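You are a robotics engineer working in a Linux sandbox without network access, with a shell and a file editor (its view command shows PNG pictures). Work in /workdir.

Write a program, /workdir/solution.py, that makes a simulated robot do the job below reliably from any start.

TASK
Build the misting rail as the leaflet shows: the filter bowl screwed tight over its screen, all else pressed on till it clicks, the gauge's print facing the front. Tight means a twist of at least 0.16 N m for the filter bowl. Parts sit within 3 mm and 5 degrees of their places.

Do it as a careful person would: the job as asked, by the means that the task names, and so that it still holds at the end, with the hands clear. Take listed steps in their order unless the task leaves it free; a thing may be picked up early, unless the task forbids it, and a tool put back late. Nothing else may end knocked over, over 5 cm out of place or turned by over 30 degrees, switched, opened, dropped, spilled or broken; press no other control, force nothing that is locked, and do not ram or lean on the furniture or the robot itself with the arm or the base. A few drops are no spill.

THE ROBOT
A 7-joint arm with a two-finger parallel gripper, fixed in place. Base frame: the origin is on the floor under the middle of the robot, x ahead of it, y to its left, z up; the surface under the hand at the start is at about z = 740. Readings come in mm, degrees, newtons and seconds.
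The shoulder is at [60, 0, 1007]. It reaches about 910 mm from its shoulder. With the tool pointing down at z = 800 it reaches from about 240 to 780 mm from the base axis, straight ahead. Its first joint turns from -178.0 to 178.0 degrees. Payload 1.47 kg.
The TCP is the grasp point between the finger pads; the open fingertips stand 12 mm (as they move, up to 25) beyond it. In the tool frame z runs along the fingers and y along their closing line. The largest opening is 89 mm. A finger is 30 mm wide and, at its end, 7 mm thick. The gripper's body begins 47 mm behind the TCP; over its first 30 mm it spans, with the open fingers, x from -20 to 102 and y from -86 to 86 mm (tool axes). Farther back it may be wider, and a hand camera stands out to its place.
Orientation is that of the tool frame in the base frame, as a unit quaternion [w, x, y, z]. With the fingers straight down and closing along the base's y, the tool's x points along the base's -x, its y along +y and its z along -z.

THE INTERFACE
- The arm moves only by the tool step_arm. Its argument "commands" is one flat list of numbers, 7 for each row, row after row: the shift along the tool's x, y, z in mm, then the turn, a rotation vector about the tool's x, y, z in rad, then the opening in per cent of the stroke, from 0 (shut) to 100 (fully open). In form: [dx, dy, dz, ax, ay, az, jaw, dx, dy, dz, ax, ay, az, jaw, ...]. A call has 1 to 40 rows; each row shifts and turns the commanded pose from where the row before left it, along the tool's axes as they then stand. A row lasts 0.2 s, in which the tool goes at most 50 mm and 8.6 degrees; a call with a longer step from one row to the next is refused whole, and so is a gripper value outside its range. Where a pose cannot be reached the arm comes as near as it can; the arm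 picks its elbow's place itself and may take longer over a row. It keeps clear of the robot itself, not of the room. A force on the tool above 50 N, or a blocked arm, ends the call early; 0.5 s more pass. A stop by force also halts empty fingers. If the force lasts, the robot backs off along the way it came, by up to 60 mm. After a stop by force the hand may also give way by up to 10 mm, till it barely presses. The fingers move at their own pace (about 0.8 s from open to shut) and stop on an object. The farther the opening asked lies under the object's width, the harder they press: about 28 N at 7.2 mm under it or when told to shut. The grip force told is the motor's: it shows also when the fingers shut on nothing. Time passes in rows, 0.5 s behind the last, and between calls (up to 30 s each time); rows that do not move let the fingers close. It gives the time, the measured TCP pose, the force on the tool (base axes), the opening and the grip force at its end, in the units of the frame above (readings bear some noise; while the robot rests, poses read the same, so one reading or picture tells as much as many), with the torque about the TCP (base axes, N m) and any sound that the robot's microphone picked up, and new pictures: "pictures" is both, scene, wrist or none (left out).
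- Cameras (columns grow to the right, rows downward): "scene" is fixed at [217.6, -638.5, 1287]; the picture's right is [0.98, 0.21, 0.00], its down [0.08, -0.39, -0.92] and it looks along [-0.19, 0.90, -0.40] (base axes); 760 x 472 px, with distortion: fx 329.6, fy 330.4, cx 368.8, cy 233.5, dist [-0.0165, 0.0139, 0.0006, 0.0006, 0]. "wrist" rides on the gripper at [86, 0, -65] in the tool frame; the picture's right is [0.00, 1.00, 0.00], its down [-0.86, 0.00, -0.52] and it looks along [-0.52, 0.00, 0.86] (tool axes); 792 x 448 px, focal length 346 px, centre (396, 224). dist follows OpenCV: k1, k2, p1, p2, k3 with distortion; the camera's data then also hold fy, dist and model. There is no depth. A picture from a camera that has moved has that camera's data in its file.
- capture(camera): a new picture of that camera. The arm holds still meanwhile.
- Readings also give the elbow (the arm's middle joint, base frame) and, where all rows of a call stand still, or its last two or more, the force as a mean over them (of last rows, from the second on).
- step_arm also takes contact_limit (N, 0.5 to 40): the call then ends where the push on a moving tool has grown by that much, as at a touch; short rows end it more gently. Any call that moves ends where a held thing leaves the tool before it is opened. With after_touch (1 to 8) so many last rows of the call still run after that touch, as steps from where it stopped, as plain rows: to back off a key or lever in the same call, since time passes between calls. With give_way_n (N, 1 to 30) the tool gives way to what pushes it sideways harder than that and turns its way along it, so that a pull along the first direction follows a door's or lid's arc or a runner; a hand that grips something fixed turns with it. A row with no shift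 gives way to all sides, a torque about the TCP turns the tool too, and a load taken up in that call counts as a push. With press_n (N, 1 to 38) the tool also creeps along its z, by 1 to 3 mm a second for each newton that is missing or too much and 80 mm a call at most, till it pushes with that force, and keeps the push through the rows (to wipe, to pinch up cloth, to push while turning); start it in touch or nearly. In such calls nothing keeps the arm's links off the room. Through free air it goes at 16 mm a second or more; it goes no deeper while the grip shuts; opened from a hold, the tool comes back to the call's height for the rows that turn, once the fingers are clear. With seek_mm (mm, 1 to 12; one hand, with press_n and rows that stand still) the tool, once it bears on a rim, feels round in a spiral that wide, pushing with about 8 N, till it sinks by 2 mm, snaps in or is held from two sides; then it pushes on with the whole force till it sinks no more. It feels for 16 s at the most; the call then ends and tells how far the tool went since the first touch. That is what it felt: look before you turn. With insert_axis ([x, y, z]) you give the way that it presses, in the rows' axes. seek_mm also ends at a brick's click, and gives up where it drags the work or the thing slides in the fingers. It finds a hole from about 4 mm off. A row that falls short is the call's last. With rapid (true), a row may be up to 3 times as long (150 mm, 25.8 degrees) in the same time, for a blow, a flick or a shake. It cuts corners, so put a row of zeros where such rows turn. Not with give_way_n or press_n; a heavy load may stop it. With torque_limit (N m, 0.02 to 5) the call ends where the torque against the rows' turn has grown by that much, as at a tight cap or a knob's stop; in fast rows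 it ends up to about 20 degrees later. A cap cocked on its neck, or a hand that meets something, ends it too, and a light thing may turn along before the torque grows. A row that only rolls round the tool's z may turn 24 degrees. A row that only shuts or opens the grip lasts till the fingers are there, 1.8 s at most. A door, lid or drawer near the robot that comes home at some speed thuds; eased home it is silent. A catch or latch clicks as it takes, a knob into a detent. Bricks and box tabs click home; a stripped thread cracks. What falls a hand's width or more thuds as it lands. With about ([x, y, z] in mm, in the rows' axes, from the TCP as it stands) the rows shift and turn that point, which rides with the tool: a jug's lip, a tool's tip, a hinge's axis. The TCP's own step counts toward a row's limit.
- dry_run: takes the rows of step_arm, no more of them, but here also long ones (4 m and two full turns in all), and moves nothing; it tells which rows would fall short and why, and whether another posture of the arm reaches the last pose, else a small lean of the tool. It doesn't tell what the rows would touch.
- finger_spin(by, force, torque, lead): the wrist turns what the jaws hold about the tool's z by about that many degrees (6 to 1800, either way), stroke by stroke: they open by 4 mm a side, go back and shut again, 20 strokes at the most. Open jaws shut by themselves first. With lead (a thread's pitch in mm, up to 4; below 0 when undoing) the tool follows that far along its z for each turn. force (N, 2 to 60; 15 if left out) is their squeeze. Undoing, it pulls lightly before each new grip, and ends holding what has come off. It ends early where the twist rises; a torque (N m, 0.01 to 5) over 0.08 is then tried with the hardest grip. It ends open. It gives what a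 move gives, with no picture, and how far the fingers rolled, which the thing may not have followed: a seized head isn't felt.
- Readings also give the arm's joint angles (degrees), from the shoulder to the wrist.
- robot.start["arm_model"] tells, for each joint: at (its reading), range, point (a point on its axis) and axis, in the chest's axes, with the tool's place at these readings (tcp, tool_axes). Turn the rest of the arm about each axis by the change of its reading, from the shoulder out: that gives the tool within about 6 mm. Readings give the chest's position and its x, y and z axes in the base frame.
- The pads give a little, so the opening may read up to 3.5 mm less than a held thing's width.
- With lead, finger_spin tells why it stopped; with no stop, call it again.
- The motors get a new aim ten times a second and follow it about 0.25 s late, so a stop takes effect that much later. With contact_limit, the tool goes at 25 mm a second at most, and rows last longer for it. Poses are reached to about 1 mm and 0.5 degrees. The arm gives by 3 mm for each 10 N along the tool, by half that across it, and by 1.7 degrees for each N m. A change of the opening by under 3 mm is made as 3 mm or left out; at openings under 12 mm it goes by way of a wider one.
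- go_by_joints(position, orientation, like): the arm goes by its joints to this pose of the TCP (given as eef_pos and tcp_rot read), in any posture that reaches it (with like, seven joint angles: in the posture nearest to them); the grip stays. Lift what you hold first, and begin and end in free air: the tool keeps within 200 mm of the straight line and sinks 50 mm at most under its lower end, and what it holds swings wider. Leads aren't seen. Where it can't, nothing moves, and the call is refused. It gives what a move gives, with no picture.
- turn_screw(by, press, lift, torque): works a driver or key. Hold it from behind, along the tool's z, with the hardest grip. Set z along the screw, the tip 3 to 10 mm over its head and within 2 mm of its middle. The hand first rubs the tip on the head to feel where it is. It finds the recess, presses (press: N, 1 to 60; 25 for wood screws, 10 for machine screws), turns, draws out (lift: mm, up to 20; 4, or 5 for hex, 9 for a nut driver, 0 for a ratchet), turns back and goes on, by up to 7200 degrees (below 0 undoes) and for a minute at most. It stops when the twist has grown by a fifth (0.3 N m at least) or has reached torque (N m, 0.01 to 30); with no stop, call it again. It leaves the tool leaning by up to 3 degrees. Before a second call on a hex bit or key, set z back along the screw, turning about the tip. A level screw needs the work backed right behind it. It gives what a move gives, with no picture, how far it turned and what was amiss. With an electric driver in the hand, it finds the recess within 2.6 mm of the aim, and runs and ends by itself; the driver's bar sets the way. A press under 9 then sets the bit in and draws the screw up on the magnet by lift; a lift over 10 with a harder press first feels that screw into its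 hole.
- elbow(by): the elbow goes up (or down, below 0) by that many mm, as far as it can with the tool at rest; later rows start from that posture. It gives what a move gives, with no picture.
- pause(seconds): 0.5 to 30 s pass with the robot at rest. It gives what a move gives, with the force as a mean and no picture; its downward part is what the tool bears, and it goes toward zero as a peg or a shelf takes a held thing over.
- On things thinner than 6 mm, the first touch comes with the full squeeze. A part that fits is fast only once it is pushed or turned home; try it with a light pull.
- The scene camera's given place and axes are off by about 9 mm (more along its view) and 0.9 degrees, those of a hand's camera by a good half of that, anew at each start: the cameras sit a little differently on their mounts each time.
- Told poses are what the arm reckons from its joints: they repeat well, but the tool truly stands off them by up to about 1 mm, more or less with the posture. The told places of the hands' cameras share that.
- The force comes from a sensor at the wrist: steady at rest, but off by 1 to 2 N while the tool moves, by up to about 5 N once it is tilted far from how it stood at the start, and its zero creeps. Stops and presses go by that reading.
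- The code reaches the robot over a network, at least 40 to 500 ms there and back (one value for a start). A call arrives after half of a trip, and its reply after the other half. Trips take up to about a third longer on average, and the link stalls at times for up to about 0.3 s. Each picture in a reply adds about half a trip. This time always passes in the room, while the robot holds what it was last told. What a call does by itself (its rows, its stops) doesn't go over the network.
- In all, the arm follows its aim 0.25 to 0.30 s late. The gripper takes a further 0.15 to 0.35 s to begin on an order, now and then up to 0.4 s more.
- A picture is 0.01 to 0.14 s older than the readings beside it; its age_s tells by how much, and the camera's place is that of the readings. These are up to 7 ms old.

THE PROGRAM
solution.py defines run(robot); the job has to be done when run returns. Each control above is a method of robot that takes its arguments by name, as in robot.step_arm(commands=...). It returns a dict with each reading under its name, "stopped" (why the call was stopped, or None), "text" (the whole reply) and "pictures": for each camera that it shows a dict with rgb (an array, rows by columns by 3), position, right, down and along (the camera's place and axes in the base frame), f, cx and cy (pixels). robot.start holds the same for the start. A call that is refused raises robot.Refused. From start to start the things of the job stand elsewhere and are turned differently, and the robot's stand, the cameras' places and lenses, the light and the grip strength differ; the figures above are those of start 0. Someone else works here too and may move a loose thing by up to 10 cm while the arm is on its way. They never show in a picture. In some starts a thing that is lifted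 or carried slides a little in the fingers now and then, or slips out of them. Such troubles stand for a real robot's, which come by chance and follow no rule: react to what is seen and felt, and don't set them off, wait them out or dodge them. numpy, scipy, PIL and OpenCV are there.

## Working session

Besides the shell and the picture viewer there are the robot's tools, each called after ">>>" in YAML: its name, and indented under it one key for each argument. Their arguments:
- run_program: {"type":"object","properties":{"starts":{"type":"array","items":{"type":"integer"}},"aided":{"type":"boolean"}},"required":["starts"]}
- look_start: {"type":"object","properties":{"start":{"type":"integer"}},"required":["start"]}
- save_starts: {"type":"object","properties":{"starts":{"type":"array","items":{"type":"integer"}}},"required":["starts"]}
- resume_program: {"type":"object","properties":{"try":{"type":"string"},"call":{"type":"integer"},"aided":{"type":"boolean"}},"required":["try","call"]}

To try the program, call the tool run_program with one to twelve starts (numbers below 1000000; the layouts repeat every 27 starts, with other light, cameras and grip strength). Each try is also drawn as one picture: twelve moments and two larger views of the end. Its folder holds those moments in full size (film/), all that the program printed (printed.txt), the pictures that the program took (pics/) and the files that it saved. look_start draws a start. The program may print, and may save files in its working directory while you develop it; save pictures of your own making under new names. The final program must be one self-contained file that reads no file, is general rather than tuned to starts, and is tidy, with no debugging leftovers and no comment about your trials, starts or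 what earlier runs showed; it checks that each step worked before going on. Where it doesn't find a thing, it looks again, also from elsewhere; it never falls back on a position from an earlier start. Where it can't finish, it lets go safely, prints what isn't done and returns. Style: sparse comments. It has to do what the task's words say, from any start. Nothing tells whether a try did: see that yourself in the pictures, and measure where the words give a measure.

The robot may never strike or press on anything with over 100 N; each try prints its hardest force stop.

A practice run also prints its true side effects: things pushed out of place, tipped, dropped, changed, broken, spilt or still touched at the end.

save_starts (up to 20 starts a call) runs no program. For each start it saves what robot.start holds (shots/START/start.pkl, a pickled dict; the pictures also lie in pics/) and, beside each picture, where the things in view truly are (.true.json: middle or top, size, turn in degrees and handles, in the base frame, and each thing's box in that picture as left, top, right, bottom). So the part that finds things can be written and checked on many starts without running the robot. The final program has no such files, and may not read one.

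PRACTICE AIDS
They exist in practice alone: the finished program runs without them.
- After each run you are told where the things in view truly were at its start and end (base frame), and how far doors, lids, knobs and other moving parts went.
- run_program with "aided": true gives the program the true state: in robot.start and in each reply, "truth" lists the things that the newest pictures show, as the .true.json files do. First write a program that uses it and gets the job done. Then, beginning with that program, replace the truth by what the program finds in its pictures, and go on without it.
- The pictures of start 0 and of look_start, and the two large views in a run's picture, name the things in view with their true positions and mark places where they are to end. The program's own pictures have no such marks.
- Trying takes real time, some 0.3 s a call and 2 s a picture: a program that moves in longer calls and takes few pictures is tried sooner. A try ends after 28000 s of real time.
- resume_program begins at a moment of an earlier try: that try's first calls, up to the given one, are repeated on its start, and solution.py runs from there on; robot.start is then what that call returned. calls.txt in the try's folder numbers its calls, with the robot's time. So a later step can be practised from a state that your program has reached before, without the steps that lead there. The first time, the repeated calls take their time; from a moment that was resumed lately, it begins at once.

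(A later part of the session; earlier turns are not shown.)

View /workdir/start0/pics/000_wrist.png

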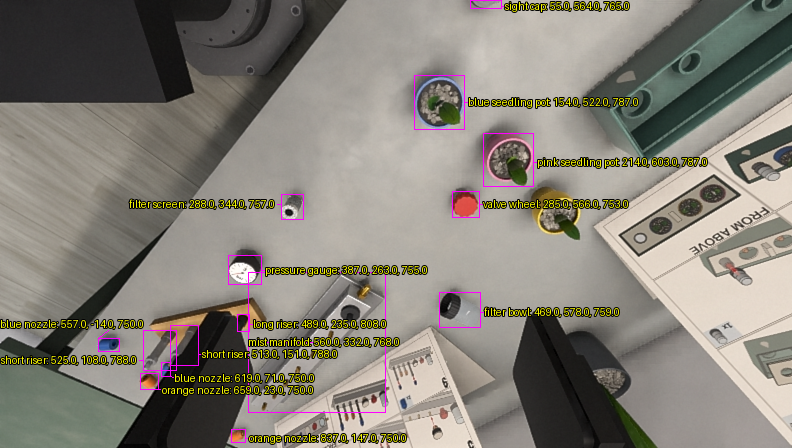

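>>> run_program:
  starts: [18,19,20,21,22,23,24,25,26]
  aided: true

```text
start 18: the program ran to its end; ended at 23 s after 10 calls; force stops 0; side effects: none; picture: runs/016_start18/film.png
truly, at the start (base frame, mm): mist manifold middle [622.0, 249.0, 768.0], turned -85.0 degrees; filter screen middle [583.0, 540.0, 757.0], turned -96.0 degrees; filter bowl middle [559.0, 477.0, 759.0], turned -47.0 degrees; valve wheel middle [434.0, 476.0, 753.0], turned -29.0 degrees; pressure gauge middle [447.0, 334.0, 755.0], turned 137.0 degrees; long riser middle [419.0, 255.0, 808.0], turned -87.0 degrees; blue nozzle middle [423.0, -10.0, 750.0], turned -170.0 degrees; short riser middle [426.0, 123.0, 788.0], turned -87.0 degrees; orange nozzle middle [530.0, 8.0, 750.0], turned -64.0 degrees; short riser middle [423.0, 167.0, 788.0], turned -87.0 degrees; orange nozzle middle [341.0, 143.0, 750.0], turned -89.0 degrees; long riser middle [421.0, 211.0, 808.0], turned -87.0 degrees; blue nozzle middle [469.0, 39.0, 750.0], turned 112.0 degrees; pale slat middle [573.0, -395.0, 747.0], turned 1.0 degrees; peg strip middle [422.0, 189.0, 753.0], turned -87.0 degrees; pale slat middle [573.0, -445.0, 747.0], turned -1.0 degrees
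truly, at the end (base frame, mm): mist manifold middle [622.0, 249.0, 768.0], turned -85.0 degrees; filter screen middle [583.0, 540.0, 757.0], turned -96.0 degrees; filter bowl middle [559.0, 477.0, 759.0], turned -47.0 degrees; valve wheel middle [434.0, 476.0, 753.0], turned -29.0 degrees; pressure gauge middle [447.0, 334.0, 755.0], turned 137.0 degrees; long riser middle [419.0, 255.0, 808.0], turned -87.0 degrees; blue nozzle middle [423.0, -10.0, 750.0], turned -170.0 degrees; short riser middle [426.0, 123.0, 788.0], turned -87.0 degrees; orange nozzle middle [530.0, 8.0, 750.0], turned -64.0 degrees; short riser middle [423.0, 167.0, 788.0], turned -87.0 degrees; orange nozzle middle [341.0, 143.0, 750.0], turned -89.0 degrees; long riser middle [421.0, 211.0, 808.0], turned -87.0 degrees; blue nozzle middle [469.0, 39.0, 750.0], turned 112.0 degrees; peg strip middle [422.0, 189.0, 753.0], turned -87.0 degrees

start 19: the program ran to its end; ended at 20 s after 10 calls; force stops 0; side effects: none; picture: runs/016_start19/film.png
truly, at the start (base frame, mm): mist manifold middle [473.0, 256.0, 768.0], turned 56.0 degrees; filter screen middle [56.0, 647.0, 757.0], turned -62.0 degrees; filter bowl middle [164.0, 792.0, 767.0], turned -41.0 degrees; valve wheel middle [81.0, 798.0, 753.0], turned -42.0 degrees; pressure gauge middle [112.0, 575.0, 755.0], turned -130.0 degrees; long riser middle [127.0, 460.0, 808.0], turned -38.0 degrees; blue nozzle middle [301.0, 397.0, 750.0], turned -30.0 degrees; short riser middle [231.0, 378.0, 788.0], turned -38.0 degrees; orange nozzle middle [100.0, 401.0, 750.0], turned -167.0 degrees; short riser middle [196.0, 405.0, 788.0], turned -38.0 degrees; orange nozzle middle [341.0, 332.0, 750.0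], turned 176.0 degrees; long riser middle [161.0, 433.0, 808.0], turned -38.0 degrees; blue nozzle middle [144.0, 296.0, 750.0], turned -150.0 degrees; peg strip middle [179.0, 419.0, 753.0], turned -38.0 degrees
truly, at the end (base frame, mm): mist manifold middle [473.0, 256.0, 768.0], turned 56.0 degrees; filter screen middle [56.0, 647.0, 757.0], turned -62.0 degrees; filter bowl middle [164.0, 792.0, 767.0], turned -41.0 degrees; valve wheel middle [81.0, 798.0, 753.0], turned -42.0 degrees; pressure gauge middle [112.0, 575.0, 755.0], turned -130.0 degrees; long riser middle [127.0, 460.0, 808.0], turned -38.0 degrees; blue nozzle middle [301.0, 397.0, 750.0], turned -30.0 degrees; short riser middle [231.0, 378.0, 788.0], turned -38.0 degrees; orange nozzle middle [100.0, 401.0, 750.0], turned -167.0 degrees; short riser middle [196.0, 405.0, 788.0], turned -38.0 degrees; orange nozzle middle [341.0, 332.0, 750.0], turned 176.0 degrees; long riser middle [161.0, 433.0, 808.0], turned -38.0 degrees; blue nozzle middle [144.0, 296.0, 750.0], turned -150.0 degrees; misting rail leaflet middle [386.0, 607.0, 873.0], turned -43.0 degrees

start 20: the program ran to its end; ended at 20 s after 10 calls; force stops 0; side effects: none; picture: runs/016_start20/film.png
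truly, at the start (base frame, mm): mist manifold middle [646.0, 283.0, 768.0], turned -96.0 degrees; filter screen middle [494.0, 547.0, 757.0], turned 74.0 degrees; valve wheel middle [401.0, 399.0, 753.0], turned 125.0 degrees; pressure gauge middle [429.0, 510.0, 755.0], turned -71.0 degrees; long riser middle [472.0, 383.0, 808.0], turned -92.0 degrees; blue nozzle middle [487.0, 480.0, 750.0], turned 163.0 degrees; short riser middle [468.0, 251.0, 788.0], turned -92.0 degrees; orange nozzle middle [544.0, 276.0, 750.0], turned 130.0 degrees; short riser middle [469.0, 295.0, 788.0], turned -92.0 degrees; orange nozzle middle [446.0, 186.0, 750.0], turned -172.0 degrees; long riser middle [471.0, 339.0, 808.0], turned -92.0 degrees; blue nozzle middle [384.0, 216.0, 750.0], turned 168.0 degrees; peg strip middle [470.0, 317.0, 753.0], turned -92.0 degrees
truly, at the end (base frame, mm): mist manifold middle [646.0, 283.0, 768.0], turned -96.0 degrees; filter screen middle [494.0, 547.0, 757.0], turned 74.0 degrees; filter bowl middle [627.0, 640.0, 759.0], turned 55.0 degrees; valve wheel middle [401.0, 399.0, 753.0], turned 125.0 degrees; pressure gauge middle [429.0, 510.0, 755.0], turned -71.0 degrees; long riser middle [472.0, 383.0, 808.0], turned -92.0 degrees; blue nozzle middle [487.0, 480.0, 750.0], turned 163.0 degrees; short riser middle [468.0, 251.0, 788.0], turned -92.0 degrees; orange nozzle middle [544.0, 276.0, 750.0], turned 130.0 degrees; short riser middle [469.0, 295.0, 788.0], turned -92.0 degrees; orange nozzle middle [446.0, 186.0, 750.0], turned -172.0 degrees; long riser middle [471.0, 339.0, 808.0], turned -92.0 degrees; blue nozzle middle [384.0, 216.0, 750.0], turned 168.0 degrees; peg strip middle [470.0, 317.0, 753.0], turned -92.0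 degrees

start 21: the program ran to its end; ended at 20 s after 10 calls; force stops 0; side effects: none; picture: runs/016_start21/film.png
truly, at the start (base frame, mm): mist manifold middle [622.0, 329.0, 768.0], turned -90.0 degrees; filter screen middle [654.0, 550.0, 757.0], turned -155.0 degrees; filter bowl middle [718.0, 559.0, 759.0], turned -9.0 degrees; valve wheel middle [478.0, 489.0, 753.0], turned 112.0 degrees; pressure gauge middle [493.0, 562.0, 755.0], turned -139.0 degrees; long riser middle [526.0, 415.0, 808.0], turned -99.0 degrees; blue nozzle middle [701.0, 214.0, 750.0], turned 149.0 degrees; short riser middle [506.0, 285.0, 788.0], turned -99.0 degrees; orange nozzle middle [412.0, 151.0, 750.0], turned -101.0 degrees; short riser middle [512.0, 328.0, 788.0], turned -99.0 degrees; orange nozzle middle [443.0, 49.0, 750.0], turned -135.0 degrees; long riser middle [519.0, 372.0, 808.0], turned -99.0 degrees; blue nozzle middle [449.0, 316.0, 750.0], turned -106.0 degrees; peg strip middle [516.0, 350.0, 753.0], turned -99.0 degrees
truly, at the end (base frame, mm): mist manifold middle [622.0, 329.0, 768.0], turned -90.0 degrees; filter screen middle [654.0, 550.0, 757.0], turned -155.0 degrees; filter bowl middle [718.0, 559.0, 759.0], turned -9.0 degrees; valve wheel middle [478.0, 489.0, 753.0], turned 112.0 degrees; pressure gauge middle [493.0, 562.0, 755.0], turned -139.0 degrees; long riser middle [526.0, 415.0, 808.0], turned -99.0 degrees; blue nozzle middle [701.0, 214.0, 750.0], turned 149.0 degrees; short riser middle [506.0, 285.0, 788.0], turned -99.0 degrees; orange nozzle middle [412.0, 151.0, 750.0], turned -101.0 degrees; short riser middle [512.0, 328.0, 788.0], turned -99.0 degrees; orange nozzle middle [443.0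, 49.0, 750.0], turned -135.0 degrees; long riser middle [519.0, 372.0, 808.0], turned -99.0 degrees; blue nozzle middle [449.0, 316.0, 750.0], turned -106.0 degrees; peg strip middle [516.0, 350.0, 753.0], turned -99.0 degrees

start 22: the program ran to its end; ended at 17 s after 10 calls; force stops 0; side effects: none; picture: runs/016_start22/film.png
truly, at the start (base frame, mm): mist manifold middle [676.0, 333.0, 768.0], turned -89.0 degrees; filter screen middle [551.0, 447.0, 757.0], turned 15.0 degrees; filter bowl middle [664.0, 567.0, 759.0], turned -30.0 degrees; valve wheel middle [444.0, 190.0, 753.0], turned 109.0 degrees; pressure gauge middle [564.0, 504.0, 755.0], turned -23.0 degrees; long riser middle [538.0, 369.0, 808.0], turned -92.0 degrees; blue nozzle middle [484.0, 75.0, 750.0], turned -151.0 degrees; short riser middle [533.0, 238.0, 788.0], turned -92.0 degrees; orange nozzle middle [608.0, 21.0, 750.0], turned -13.0 degrees; short riser middle [535.0, 282.0, 788.0], turned -92.0 degrees; orange nozzle middle [593.0, 179.0, 750.0], turned 59.0 degrees; long riser middle [536.0, 326.0, 808.0], turned -92.0 degrees; blue nozzle middle [615.0, 105.0, 750.0], turned 109.0 degrees; peg strip middle [535.0, 304.0, 753.0], turned -92.0 degrees
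truly, at the end (base frame, mm): mist manifold middle [676.0, 333.0, 768.0], turned -89.0 degrees; filter screen middle [551.0, 447.0, 757.0], turned 15.0 degrees; filter bowl middle [664.0, 567.0, 759.0], turned -30.0 degrees; valve wheel middle [444.0, 190.0, 753.0], turned 109.0 degrees; pressure gauge middle [564.0, 504.0, 755.0], turned -23.0 degrees; long riser middle [538.0, 369.0, 808.0], turned -92.0 degrees; blue nozzle middle [484.0, 75.0, 750.0], turned -151.0 degrees; short riser middle [533.0, 238.0, 788.0], turned -92.0 degrees; orange nozzle middle [608.0, 21.0, 750.0], turned -13.0 degrees; short riser middle [535.0, 282.0, 788.0], turned -92.0 degrees; orange nozzle middle [593.0, 179.0, 750.0], turned 59.0 degrees; long riser middle [536.0, 326.0, 808.0], turned -92.0 degrees; blue nozzle middle [615.0, 105.0, 750.0], turned 109.0 degrees; peg strip middle [535.0, 304.0, 753.0], turned -92.0 degrees

start 23: the program ran to its end; ended at 21 s after 10 calls; force stops 0; side effects: none; picture: runs/016_start23/film.png
truly, at the start (base frame, mm): mist manifold middle [672.0, 54.0, 768.0], turned -87.0 degrees; filter screen middle [622.0, 434.0, 757.0], turned -59.0 degrees; filter bowl middle [690.0, 573.0, 759.0], turned -72.0 degrees; valve wheel middle [679.0, 449.0, 753.0], turned 152.0 degrees; pressure gauge middle [429.0, 419.0, 755.0], turned -126.0 degrees; long riser middle [456.0, 169.0, 808.0], turned -75.0 degrees; blue nozzle middle [582.0, 235.0, 750.0], turned -155.0 degrees; short riser middle [491.0, 41.0, 788.0], turned -75.0 degrees; orange nozzle middle [585.0, 162.0, 750.0], turned -85.0 degrees; short riser middle [480.0, 84.0, 788.0], turned -75.0 degrees; orange nozzle middle [581.0, 356.0, 750.0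], turned -123.0 degrees; long riser middle [468.0, 126.0, 808.0], turned -75.0 degrees; blue nozzle middle [527.0, 302.0, 750.0], turned -162.0 degrees
truly, at the end (base frame, mm): mist manifold middle [672.0, 54.0, 768.0], turned -87.0 degrees; filter screen middle [622.0, 434.0, 757.0], turned -59.0 degrees; filter bowl middle [690.0, 573.0, 759.0], turned -72.0 degrees; valve wheel middle [679.0, 449.0, 753.0], turned 152.0 degrees; pressure gauge middle [429.0, 419.0, 755.0], turned -126.0 degrees; long riser middle [456.0, 169.0, 808.0], turned -75.0 degrees; blue nozzle middle [582.0, 235.0, 750.0], turned -155.0 degrees; short riser middle [491.0, 41.0, 788.0], turned -75.0 degrees; orange nozzle middle [585.0, 162.0, 750.0], turned -85.0 degrees; short riser middle [480.0, 84.0, 788.0], turned -75.0 degrees; orange nozzle middle [581.0, 356.0, 750.0], turned -123.0 degrees; long riser middle [468.0, 126.0, 808.0], turned -75.0 degrees; blue nozzle middle [527.0, 302.0, 750.0], turned -162.0 degrees

start 24: the program ran to its end; ended at 16 s after 10 calls; force stops 0; side effects: none; picture: runs/016_start24/film.png
truly, at the start (base frame, mm): mist manifold middle [658.0, 203.0, 768.0], turned -82.0 degrees; filter screen middle [479.0, 519.0, 757.0], turned -118.0 degrees; filter bowl middle [637.0, 546.0, 767.0], turned -112.0 degrees; valve wheel middle [598.0, 458.0, 753.0], turned -121.0 degrees; pressure gauge middle [512.0, 355.0, 755.0], turned -60.0 degrees; long riser middle [500.0, 257.0, 808.0], turned -85.0 degrees; blue nozzle middle [442.0, 151.0, 750.0], turned 176.0 degrees; short riser middle [511.0, 125.0, 788.0], turned -85.0 degrees; orange nozzle middle [488.0, 12.0, 750.0], turned -42.0 degrees; short riser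 middle [507.0, 169.0, 788.0], turned -85.0 degrees; orange nozzle middle [545.0, 63.0, 750.0], turned -132.0 degrees; long riser middle [503.0, 213.0, 808.0], turned -85.0 degrees; blue nozzle middle [756.0, 210.0, 750.0], turned -136.0 degrees; peg strip middle [505.0, 191.0, 753.0], turned -85.0 degrees
truly, at the end (base frame, mm): mist manifold middle [658.0, 203.0, 768.0], turned -82.0 degrees; filter screen middle [479.0, 519.0, 757.0], turned -118.0 degrees; filter bowl middle [637.0, 546.0, 767.0], turned -112.0 degrees; valve wheel middle [598.0, 458.0, 753.0], turned -121.0 degrees; pressure gauge middle [512.0, 355.0, 755.0], turned -60.0 degrees; long riser middle [500.0, 257.0, 808.0], turned -85.0 degrees; blue nozzle middle [442.0, 151.0, 750.0], turned 176.0 degrees; short riser middle [511.0, 125.0, 788.0], turned -85.0 degrees; orange nozzle middle [488.0, 12.0, 750.0], turned -42.0 degrees; short riser middle [507.0, 169.0, 788.0], turned -85.0 degrees; orange nozzle middle [545.0, 63.0, 750.0], turned -132.0 degrees; long riser middle [503.0, 213.0, 808.0], turned -85.0 degrees; blue nozzle middle [756.0, 210.0, 750.0], turned -136.0 degrees; peg strip middle [505.0, 191.0, 753.0], turned -85.0 degrees

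start 25: the program ran to its end; ended at 21 s after 10 calls; force stops 0; side effects: none; picture: runs/016_start25/film.png
truly, at the start (base frame, mm): mist manifold middle [709.0, 222.0, 768.0], turned -89.0 degrees; filter screen middle [513.0, 459.0, 757.0], turned -38.0 degrees; filter bowl middle [598.0, 408.0, 759.0], turned -129.0 degrees; valve wheel middle [456.0, 314.0, 753.0], turned 29.0 degrees; pressure gauge middle [515.0, 383.0, 755.0], turned -146.0 degrees; long riser middle [535.0, 148.0, 808.0], turned -91.0 degrees; blue nozzle middle [601.0, 228.0, 750.0], turned -98.0 degrees; short riser middle [531.0, 16.0, 788.0], turned -91.0 degrees; orange nozzle middle [458.0, 147.0, 750.0], turned 59.0 degrees; short riser middle [532.0, 60.0, 788.0], turned -91.0 degrees; orange nozzle middle [510.0, -94.0, 750.0], turned -32.0 degrees; long riser middle [534.0, 104.0, 808.0], turned -91.0 degrees; blue nozzle middle [457.0, -2.0, 750.0], turned -85.0 degrees; blue seedling pot middle [528.0, 710.0, 787.0], turned 9.0 degrees
truly, at the end (base frame, mm): mist manifold middle [709.0, 222.0, 768.0], turned -89.0 degrees; filter screen middle [513.0, 459.0, 757.0], turned -38.0 degrees; filter bowl middle [598.0, 408.0, 759.0], turned -129.0 degrees; valve wheel middle [456.0, 314.0, 753.0], turned 29.0 degrees; pressure gauge middle [515.0, 383.0, 755.0], turned -146.0 degrees; long riser middle [535.0, 148.0, 808.0], turned -91.0 degrees; blue nozzle middle [601.0, 228.0, 750.0], turned -98.0 degrees; short riser middle [531.0, 16.0, 788.0], turned -91.0 degrees; orange nozzle middle [458.0, 147.0, 750.0], turned 59.0 degrees; short riser middle [532.0, 60.0, 788.0], turned -91.0 degrees; orange nozzle middle [510.0, -94.0, 750.0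], turned -32.0 degrees; long riser middle [534.0, 104.0, 808.0], turned -91.0 degrees; blue nozzle middle [457.0, -2.0, 750.0], turned -85.0 degrees

start 26: the program ran to its end; ended at 20 s after 10 calls; force stops 0; side effects: none; picture: runs/016_start26/film.png
truly, at the start (base frame, mm): mist manifold middle [702.0, 55.0, 768.0], turned 94.0 degrees; filter screen middle [573.0, 524.0, 757.0], turned -111.0 degrees; filter bowl middle [662.0, 483.0, 767.0], turned -79.0 degrees; valve wheel middle [560.0, 439.0, 753.0], turned 90.0 degrees; pressure gauge middle [589.0, 303.0, 755.0], turned 19.0 degrees; long riser middle [514.0, 264.0, 808.0], turned -92.0 degrees; blue nozzle middle [511.0, -99.0, 750.0], turned 55.0 degrees; short riser middle [509.0, 132.0, 788.0], turned -92.0 degrees; orange nozzle middle [579.0, -16.0, 750.0], turned -96.0 degrees; short riser middle [511.0, 176.0, 788.0], turned -92.0 degrees; orange nozzle middle [473.0, 73.0, 750.0], turned 9.0 degrees; long riser middle [512.0, 220.0, 808.0], turned -92.0 degrees; blue nozzle middle [606.0, 44.0, 750.0], turned 86.0 degrees; peg strip middle [512.0, 198.0, 753.0], turned -92.0 degrees
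truly, at the end (base frame, mm): mist manifold middle [702.0, 55.0, 768.0], turned 94.0 degrees; filter screen middle [573.0, 524.0, 757.0], turned -111.0 degrees; filter bowl middle [662.0, 483.0, 767.0], turned -79.0 degrees; valve wheel middle [560.0, 439.0, 753.0], turned 90.0 degrees; pressure gauge middle [589.0, 303.0, 755.0], turned 19.0 degrees; long riser middle [514.0, 264.0, 808.0], turned -92.0 degrees; blue nozzle middle [511.0, -99.0, 750.0], turned 55.0 degrees; short riser middle [509.0, 132.0, 788.0], turned -92.0 degrees; orange nozzle middle [579.0, -16.0, 750.0], turned -96.0 degrees; short riser middle [511.0, 176.0, 788.0], turned -92.0 degrees; orange nozzle middle [473.0, 73.0, 750.0], turned 9.0 degrees; long riser middle [512.0, 220.0, 808.0], turned -92.0 degrees; blue nozzle middle [606.0, 44.0, 750.0], turned 86.0 degrees; peg strip middle [512.0, 198.0, 753.0], turned -92.0 degrees
```

```bash
cd /workdir && cat dev/mont.py && ls runs/014_start0/pics && python dev/mont.py pics/m.png 2 1 - runs/014_start0/pics/*wrist.png && cat dev/cal3.py | head -120
```

```text
import sys,cv2,numpy as np,glob
# usage: mont.py out cols scale crop(x0,y0,x1,y1|-) files...
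out,cols,sc,crop=sys.argv[1],int(sys.argv[2]),float(sys.argv[3]),sys.argv[4]
ims=[]
for f in sys.argv[5:]:
    im=cv2.imread(f)
    if crop!='-':
        x0,y0,x1,y1=map(int,crop.split(',')); im=im[y0:y1,x0:x1]
    im=cv2.resize(im,None,fx=sc,fy=sc,interpolation=cv2.INTER_CUBIC if sc>1 else cv2.INTER_AREA)
    cv2.putText(im,'/'.join(f.split('/')[-3:]).replace('/pics','').replace('.png',''),(3,14),0,.45,(0,255,255),1)
    ims.append(im)
h=max(i.shape[0] for i in ims);w=max(i.shape[1] for i in ims)
M=np.zeros((h*((len(ims)+cols-1)//cols),w*cols,3),np.uint8)
for k,i in enumerate(ims): M[k//cols*h:k//cols*h+i.shape[0],k%cols*w:k%cols*w+i.shape[1]]=i
cv2.imwrite(out,M)
000_scene.json
000_scene.png
000_wrist.json
000_wrist.png
002_wrist.json
002_wrist.png
005_wrist.json
005_wrist.png
007_wrist.json
007_wrist.png
010_wrist.json
010_wrist.png
013_wrist.json
013_wrist.png
import sys; sys.path.insert(0,'dev')
from cal import *
P=pickle.load(open('dev/P2.pkl','rb')); I=np.eye(3); rows=[]
P.update(bx=68,by=570,ba=10,bz=759,b_r=18.7,b_h=15,b_g=17,b_l=49,b_t=14,b_i=15,b_L=54)
def bowl(P):
    R=lie(P['ba']); return [([(P['b_r'],0),(P['b_r'],P['b_h']),(P['b_g'],P['b_h']),(P['b_g'],P['b_l']),(P['b_t'],P['b_L'])],[(P['b_i'],0)],np.array([P['bx'],P['by'],P['bz']])-27*R[:,2],R)]
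P=fit(P,'bx by ba'.split(),bowl,VS[10:16],ws=(8,5,3)); P=fit(P,'bx by ba bz b_r b_h b_g b_l b_t b_i b_L'.split(),bowl,VS[10:16],ws=(4,3,2,2))
rows.append(draw(P,bowl,VS[10:13],None,sz=200,sc=1.6)[:320,:960])
P.update(vx=-10,vy=622,v_s=9,v_h=14,v_r=16,v_l=23,v_t=13.5,v_L=26)
def valve(P): return [([(P['v_s'],0),(P['v_s'],P['v_h']),(P['v_r'],P['v_h']),(P['v_r'],P['v_l']),(P['v_t'],P['v_L'])],None,np.array([P['vx'],P['vy'],740]),I)]
P=fit(P,'vx vy'.split(),valve,VS[10:16],ws=(8,5,3)); P=fit(P,'vx vy v_s v_h v_r v_l v_t v_L'.split(),valve,VS[10:16],ws=(6,4,3,3))
rows.append(draw(P,valve,VS[13:16],None,sz=128,sc=2.5))
P.update(gx=132,gy=315,g_s=10,g_h=14,g_r=20,g_l=28.5,g_t=18.3,g_L=30)
def gauge(P): return [([(P['g_s'],0),(P['g_s'],P['g_h']),(P['g_r'],P['g_h']),(P['g_r'],P['g_l']),(P['g_t'],P['g_L'])],None,np.array([P['gx'],P['gy'],740]),I)]
P=fit(P,'gx gy'.split(),gauge,VS[16:19],ws=(8,5,3)); P=fit(P,'gx gy g_s g_h g_r g_l g_t g_L'.split(),gauge,VS[16:19]+VS[:4],ws=(6,4,3,2))
rows.append(draw(P,gauge,VS[16:19],None,sz=160,sc=2))
P.update(sx=-11,sy=560,s_r=9.5,s_a=5,s_m=9,s_b=29,s_L=34,s_i=5.3)
def screen(P): return [([(P['s_r'],0),(P['s_r'],P['s_a']),(P['s_m'],P['s_a']),(P['s_m'],P['s_b']),(P['s_r'],P['s_b']),(P['s_r'],P['s_L'])],[(P['s_i'],P['s_L'])],np.array([P['sx'],P['sy'],740]),I)]
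P=fit(P,'sx sy'.split(),screen,VS[10:16],ws=(8,5,3)); P=fit(P,'sx sy s_r s_a s_m s_b s_L s_i'.split(),screen,VS[10:16],ws=(4,3,2,2))
rows.append(draw(P,screen,VS[13:16],None,sz=160,sc=2))
P.update(px=381,py=358,pa=-25,pp=44,r_z=755,r_c=8.5,r_a=14,r_t=7,r_u=7,r_d=8.5,r_L=95,r_S=55,r_sh=12)
def riser(P):
    a=np.radians(P['pa']);u=np.array([np.cos(a),np.sin(a),0]);out=[]
    for i,Lz in enumerate([P['r_L']]*2+[P['r_S']]*2):
        out.append(([(P['r_c'],0),(P['r_c'],P['r_a']),(P['r_t'],P['r_a']),(P['r_t'],Lz-P['r_u']),(P['r_d'],Lz-P['r_u']),(P['r_d'],Lz),(3.85,Lz),(3.85,Lz+P['r_sh']-3),(2.57,Lz+P['r_sh'])],None,np.array([P['px'],P['py'],P['r_z']])+u*(i-1.5)*P['pp'],I))
    return out
vs=VS[22:25]+VS[:4]
P=fit(P,'px py pa'.split(),riser,vs,ws=(8,5,3)); P=fit(P,'px py pa pp r_z r_c r_a r_t r_u r_d r_L r_S r_sh'.split(),riser,vs,ws=(5,4,3,2,2))
A=np.vstack(rows)
B=draw(P,riser,VS[22:25],None,sz=320,sc=2,cols=1,centre=[381,357,810])
B=np.vstack([B[:640],B[640:1280]])
cv2.imwrite('pics/m.png',np.hstack([A,B]))
pickle.dump(P,open('dev/P3.pkl','wb'))
```

View /workdir/pics/m.png

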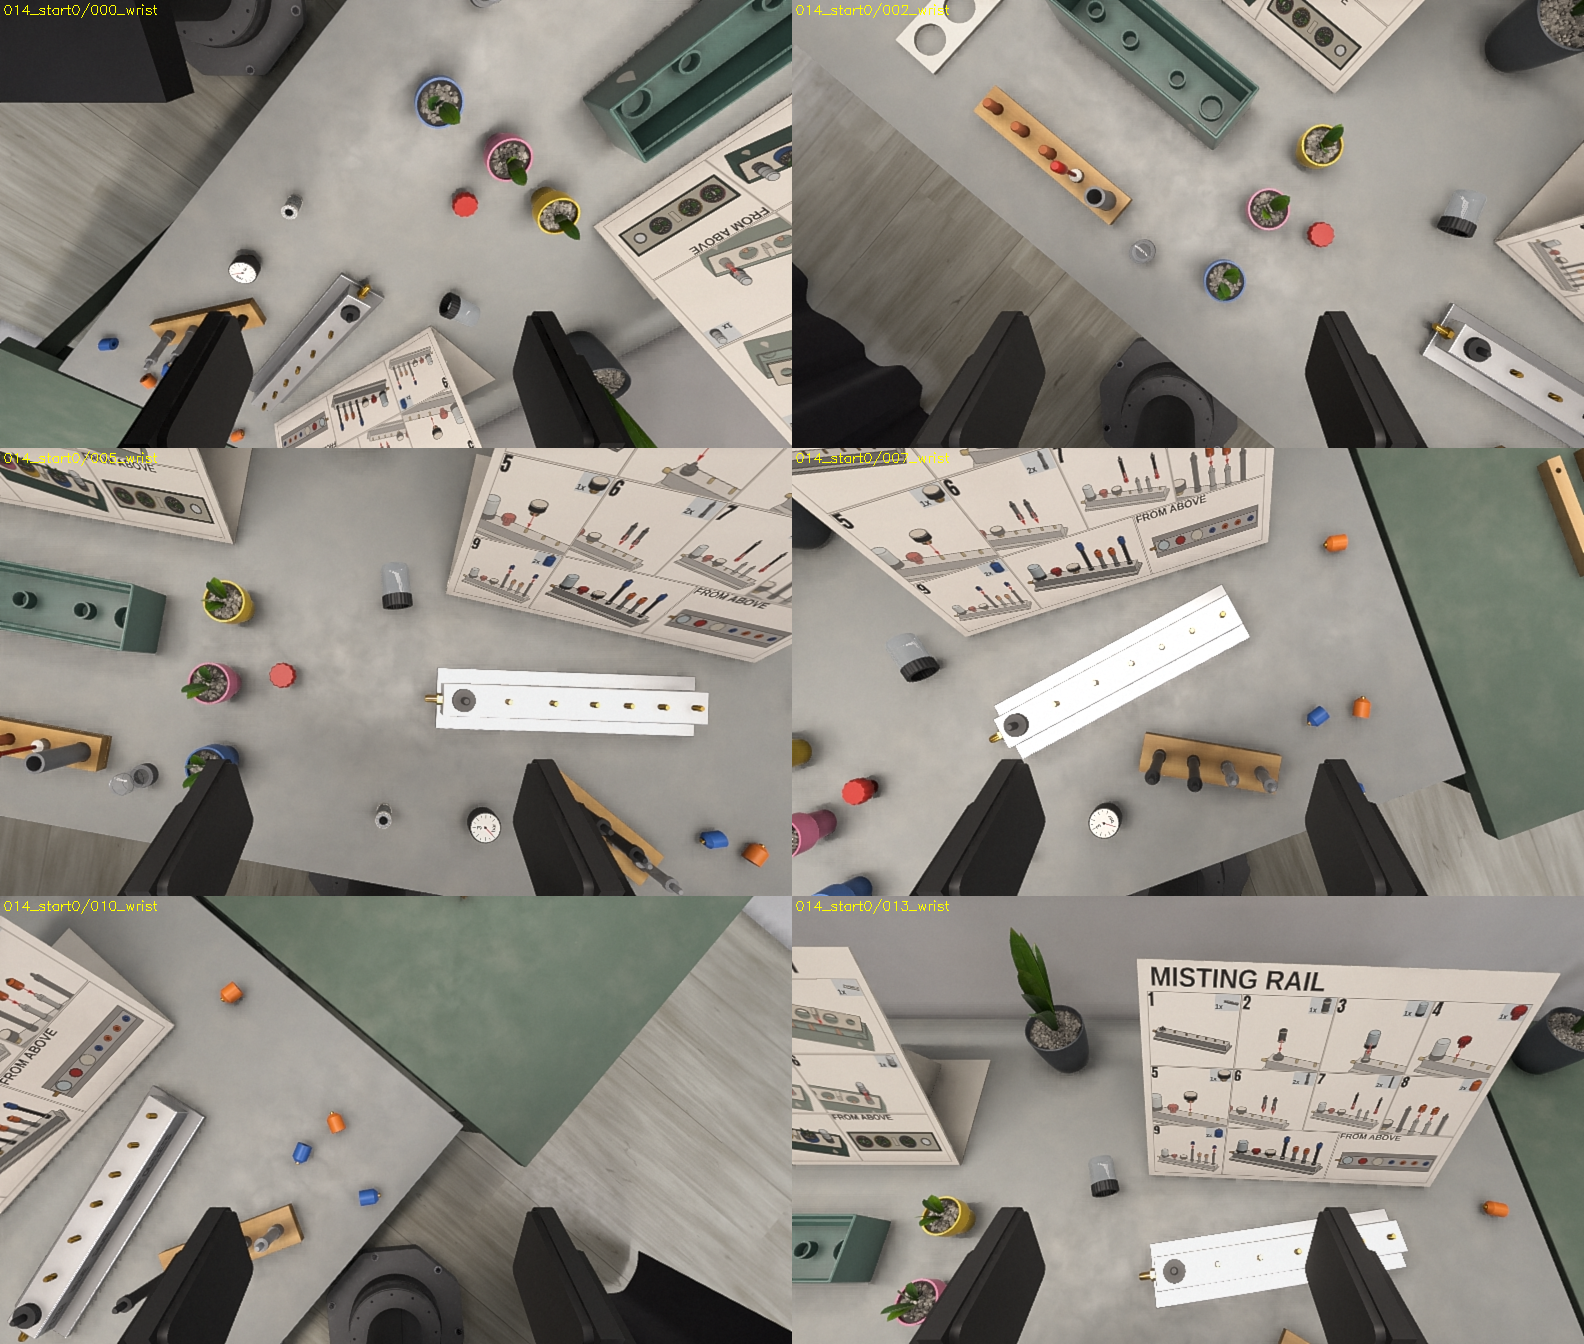

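```bash
cd /workdir && cat dev/cal.py
```

```text
import sys; sys.path.insert(0,'dev')
from base0 import *
from scipy.optimize import least_squares
L=pickle.load(open('runs/009_start2/L.pkl','rb'))
def rv(v): return Rot.from_rotvec(v).as_matrix()
class V:
    def __init__(s,o):
        p=o['pictures']['wrist']; s.rgb=p['rgb']; s.tp=np.array(p['position']); A=np.array([p['right'],p['down'],p['along']]).T
        u,_,vt=np.linalg.svd(A); s.tR=u@vt; s.f=p['f']; s.c=np.array([p['cx'],p['cy']])-.5
        g=cv2.GaussianBlur(np.sqrt(s.rgb.astype('f')+4)*16,(0,0),.7); s.g=g
        s.free=np.ones(g.shape[:2],np.uint8); s.free[298:,130:285]=0; s.free[298:,530:690]=0
    def cam(s,P,k=None):
        pos=s.tp+s.tR@np.array([P['tx'],P['ty'],P['tz']]); R=s.tR@rv(np.radians([P['rx'],P['ry'],P['rz']]))
        return pos,R
    def proj(s,P,X):
        pos,R=s.cam(P); c=(X-pos)@R; xy=c[:,:2]/c[:,2:]; return xy*(1+P['k1']*.01*(xy**2).sum(1,keepdims=True))*(s.f+P['df'])+s.c
VS=[V(o) for o in L]
def outline(prof,c,rims=None):
    prof=np.array(prof,float); pts=[];tan=[];ok=[]
    ph=np.linspace(0,2*np.pi,40,endpoint=False); cs=np.c_[np.cos(ph),np.sin(ph),0*ph]
    for r,z in list(prof)+(rims or []):
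        pts.append(cs*r+[0,0,z]); tan.append(np.c_[-cs[:,1],cs[:,0],0*ph]); ok.append(np.ones(40,bool))
    rho=np.hypot(*c[:2]); pc=np.arctan2(c[1],c[0])
    for (r0,z0),(r1,z1) in zip(prof,prof[1:]):
        if abs(z1-z0)<.05: continue
        k=(r0+(r1-r0)/(z1-z0)*(c[2]-z0))/rho; t=np.linspace(.1,.9,10)
        for sg in(-1,1):
            a=pc+sg*np.arccos(np.clip(k,-1,1)); e=np.array([np.cos(a),np.sin(a),0])
            A=e*r0+[0,0,z0];B=e*r1+[0,0,z1]
            pts.append(A+t[:,None]*(B-A)); tan.append(np.tile(unit(B-A),(10,1))); ok.append(np.full(10,abs(k)<1))
    pts=np.vstack(pts);tan=np.vstack(tan);ok=np.concatenate(ok)
    d=c-pts; d/=np.linalg.norm(d,axis=1)[:,None]
    q=pts[:,None]+d[:,None]*np.geomspace(.4,90,30)[None,:,None]
    r=np.interp(q[...,2],prof[:,1]+np.arange(len(prof))*1e-6,prof[:,0],0,0)
    ok&=~(np.hypot(q[...,0],q[...,1])<r-.12).any(1)
    return pts,tan,ok
def lie(yaw): 
    a=np.radians(yaw); return np.array([[0,0,-1],[-np.sin(a),np.cos(a),0],[np.cos(a),np.sin(a),0]]).T
P=dict(tx=0,ty=0,tz=0,rx=0,ry=0,rz=0,df=0,k1=0,mx=301,my=501,myaw=-171,top=776,sr=4,sh=11,sc=1.5,scr=2.7,s0=-148,s1=-90,s2=-34,s3=19,s4=63,s5=107,s6=151,br=15,bh=8,pr=5,ph=21,pc=2,pcr=3.3)
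def man(P):
    a=np.radians(P['myaw']);u=np.array([np.cos(a),np.sin(a),0]);o=np.array([P['mx'],P['my'],P['top']])
    sp=[(P['sr'],0),(P['sr'],P['sh']-P['sc']),(P['scr'],P['sh'])]
    hd=[(P['br'],0),(P['br'],P['bh']),(P['pr'],P['bh']),(P['pr'],P['ph']-P['pc']),(P['pcr'],P['ph'])]
    return [(hd if i==0 else sp,None,o+u*P[f's{i}'],np.eye(3)) for i in range(7)]
def edges(v,uv,n,w):
    t=np.arange(-w-1,w+1.01,.25); m=(uv[:,None]+n[:,None]*t[None,:,None]).astype('f')
    s=cv2.remap(v.g,m[...,0],m[...,1],cv2.INTER_CUBIC)
    g=np.linalg.norm(s[:,4:]-s[:,:-4],axis=2); t=t[2:-2]
    pk=(g[:,1:-1]>=g[:,:-2])&(g[:,1:-1]>g[:,2:]); sc=np.minimum(g[:,1:-1],25)*pk*np.exp(-(t[1:-1]/w)**2)
    i=sc.argmax(1)+1; j=np.arange(len(i)); a,b,c=g[j,i-1],g[j,i],g[j,i+1]
    return t[i]+.125*(a-c)/np.minimum(a-2*b+c,-1e-6), b*(sc.max(1)>0)
def pts_of(P,model,v):
    out=[];c=v.cam(P)[0]
    for prof,rims,o,R in model(P):
        p,t,ok=outline(prof,(c-o)@R,rims); out.append((p@R.T+o,t@R.T,ok))
    return [np.concatenate(x) for x in zip(*out)]
def fit(P,free,model,views,ws=(8,5,3,2,1.5,1.5),maxd=330):
    P=dict(P);P0=dict(P)
    for w in ws:
        Js=[];rs=[];Ws=[]
        for v in views:
            X,T,ok=pts_of(P,model,v); pos,R=v.cam(P); ok&=((X-pos)@R[:,2]>20)&(np.linalg.norm(X-pos,axis=1)<maxd)
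            uv=v.proj(P,X); ok&=(uv[:,0]>10)&(uv[:,0]<781)&(uv[:,1]>10)&(uv[:,1]<437)
            if ok.sum()<5: continue
            ok[ok]&=v.free[uv[ok,1].astype(int),uv[ok,0].astype(int)]>0
            if ok.sum()<5: continue
            d=v.proj(P,X+T*.1)[ok]-uv[ok]; n=np.c_[-d[:,1],d[:,0]]/np.linalg.norm(d,axis=1)[:,None]
            r,g=edges(v,uv[ok],n,w); J=[]
            for k in free:
                Q=dict(P);Q[k]+=.01; J.append(((v.proj(Q,pts_of(Q,model,v)[0])[ok]-uv[ok])*n).sum(1)/.01)
            Js.append(np.array(J).T);rs.append(r);Ws.append(np.clip((g-3)/12,0,1))
        J=np.vstack(Js);r=np.concatenate(rs);W=np.concatenate(Ws);dx=np.zeros(len(free))
        for _ in range(5):
            e=r-J@dx; w2=W/(1+(e/(w/3))**2); dx=np.linalg.solve(J.T@(J*w2[:,None])+.3*np.eye(len(free)),J.T@(w2*r))
        for k,d in zip(free,dx): P[k]+=d
    print('rms',np.sqrt((w2*e**2).sum()/w2.sum()).round(2),{k:round(float(P[k]),2) for k in free})
    return P
def draw(P,model,views,fn,sc=3,cols=3,sz=170,centre=None):
    T=[]
    for v in views:
        X,_,ok=pts_of(P,model,v); uv=v.proj(P,X[ok]); c=uv.mean(0) if centre is None else v.proj(P,np.array([centre],float))[0]
        M=np.array([[sc,0,sc*(sz/2-c[0])],[0,sc,sc*(sz/2-c[1])]])
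        im=cv2.warpAffine((255*(v.rgb[...,::-1]/255.)**.7).astype(np.uint8),M,(int(sz*sc),int(sz*sc)),flags=cv2.INTER_CUBIC)
        for p in uv@M[:,:2].T+M[:,2]: cv2.circle(im,(int(p[0]*8),int(p[1]*8)),6,(0,255,0),-1,cv2.LINE_AA,3)
        T.append(im)
    while len(T)%cols: T.append(0*T[0])
    im=np.vstack([np.hstack(T[i:i+cols]) for i in range(0,len(T),cols)])
    if fn: cv2.imwrite(fn,im)
    return im
if __name__=='__main__':
    print(len(VS))
    # coarse: brass blobs
    def blobs(v):
        f=v.rgb.astype('f')+8; m=((f[...,0]-f[...,2])/f.sum(2)>.25)&(f[...,1]/f[...,0]>.62)
        n,l,st,c=cv2.connectedComponentsWithStats(m.astype(np.uint8)); return c[1:][(st[1:,4]>30)&(st[1:,4]<1500)]
    B=[blobs(v) for v in VS[:10]]
    ks=['tx','ty','tz','rx','ry','rz','mx','my','myaw','s1','s2','s3','s4','s5']
    def res(x):
        Q=dict(P);Q.update(zip(ks,x));r=[]
        X=np.array([m[2] for m in man(Q)[1:]])+[0,0,5.5]
        for v,b in zip(VS,B):
            uv=v.proj(Q,X); d=uv[:,None]-b[None]; d=d[np.arange(6),np.linalg.norm(d,axis=2).argmin(1)]
            r.append(d.ravel())
        return np.concatenate(r+[(x-[P[k] for k in ks])*.05])
    x=np.array([P[k] for k in ks],float)
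    for fs in(15,5,1): x=least_squares(res,x,loss='cauchy',f_scale=fs).x
    P.update(zip(ks,x)); print({k:round(float(P[k]),2) for k in ks})
    P=fit(P,ks+['s0'],man,VS[:10],ws=(6,4,3))
    P=fit(P,[k for k in P if k not in('s6','df','k1','top')],man,VS[:10],ws=(3,3,2,2,1.5,1.5))
    fit(P,[k for k in P if k not in('s6',)],man,VS[:10],ws=(2,1.5,1.5))
    pickle.dump(P,open('dev/P.pkl','wb'))
    cv2.imwrite('pics/m.png',np.vstack([draw(P,man,VS[4:7],None,centre=[430,521,783],sz=220,sc=2.3),draw(P,man,VS[7:10],None,centre=[175,481,783],sz=220,sc=2.3)]))
```

```bash
cd /workdir && mkdir -p sv && for s in $(seq 0 26); do d=$(ls -d runs/01[456]_start$s); cp $d/L.pkl sv/$s.pkl; done; python - <<'E'
import pickle,cv2,numpy as np
ims=[]
for s in range(27):
    L=pickle.load(open(f'sv/{s}.pkl','rb'))
    im=L[4]['pictures']['wrist']['rgb'][...,::-1].copy()
    im=cv2.resize(im,None,fx=.62,fy=.62,interpolation=cv2.INTER_AREA)
    cv2.putText(im,str(s),(5,20),0,.7,(0,255,255),2); ims.append(im)
ims.append(0*ims[0])
M=np.vstack([np.hstack(ims[i:i+4]) for i in range(0,28,4)])
cv2.imwrite('pics/m.png',M); print(M.shape)
E
```

```text
(1946, 1964, 3)
```

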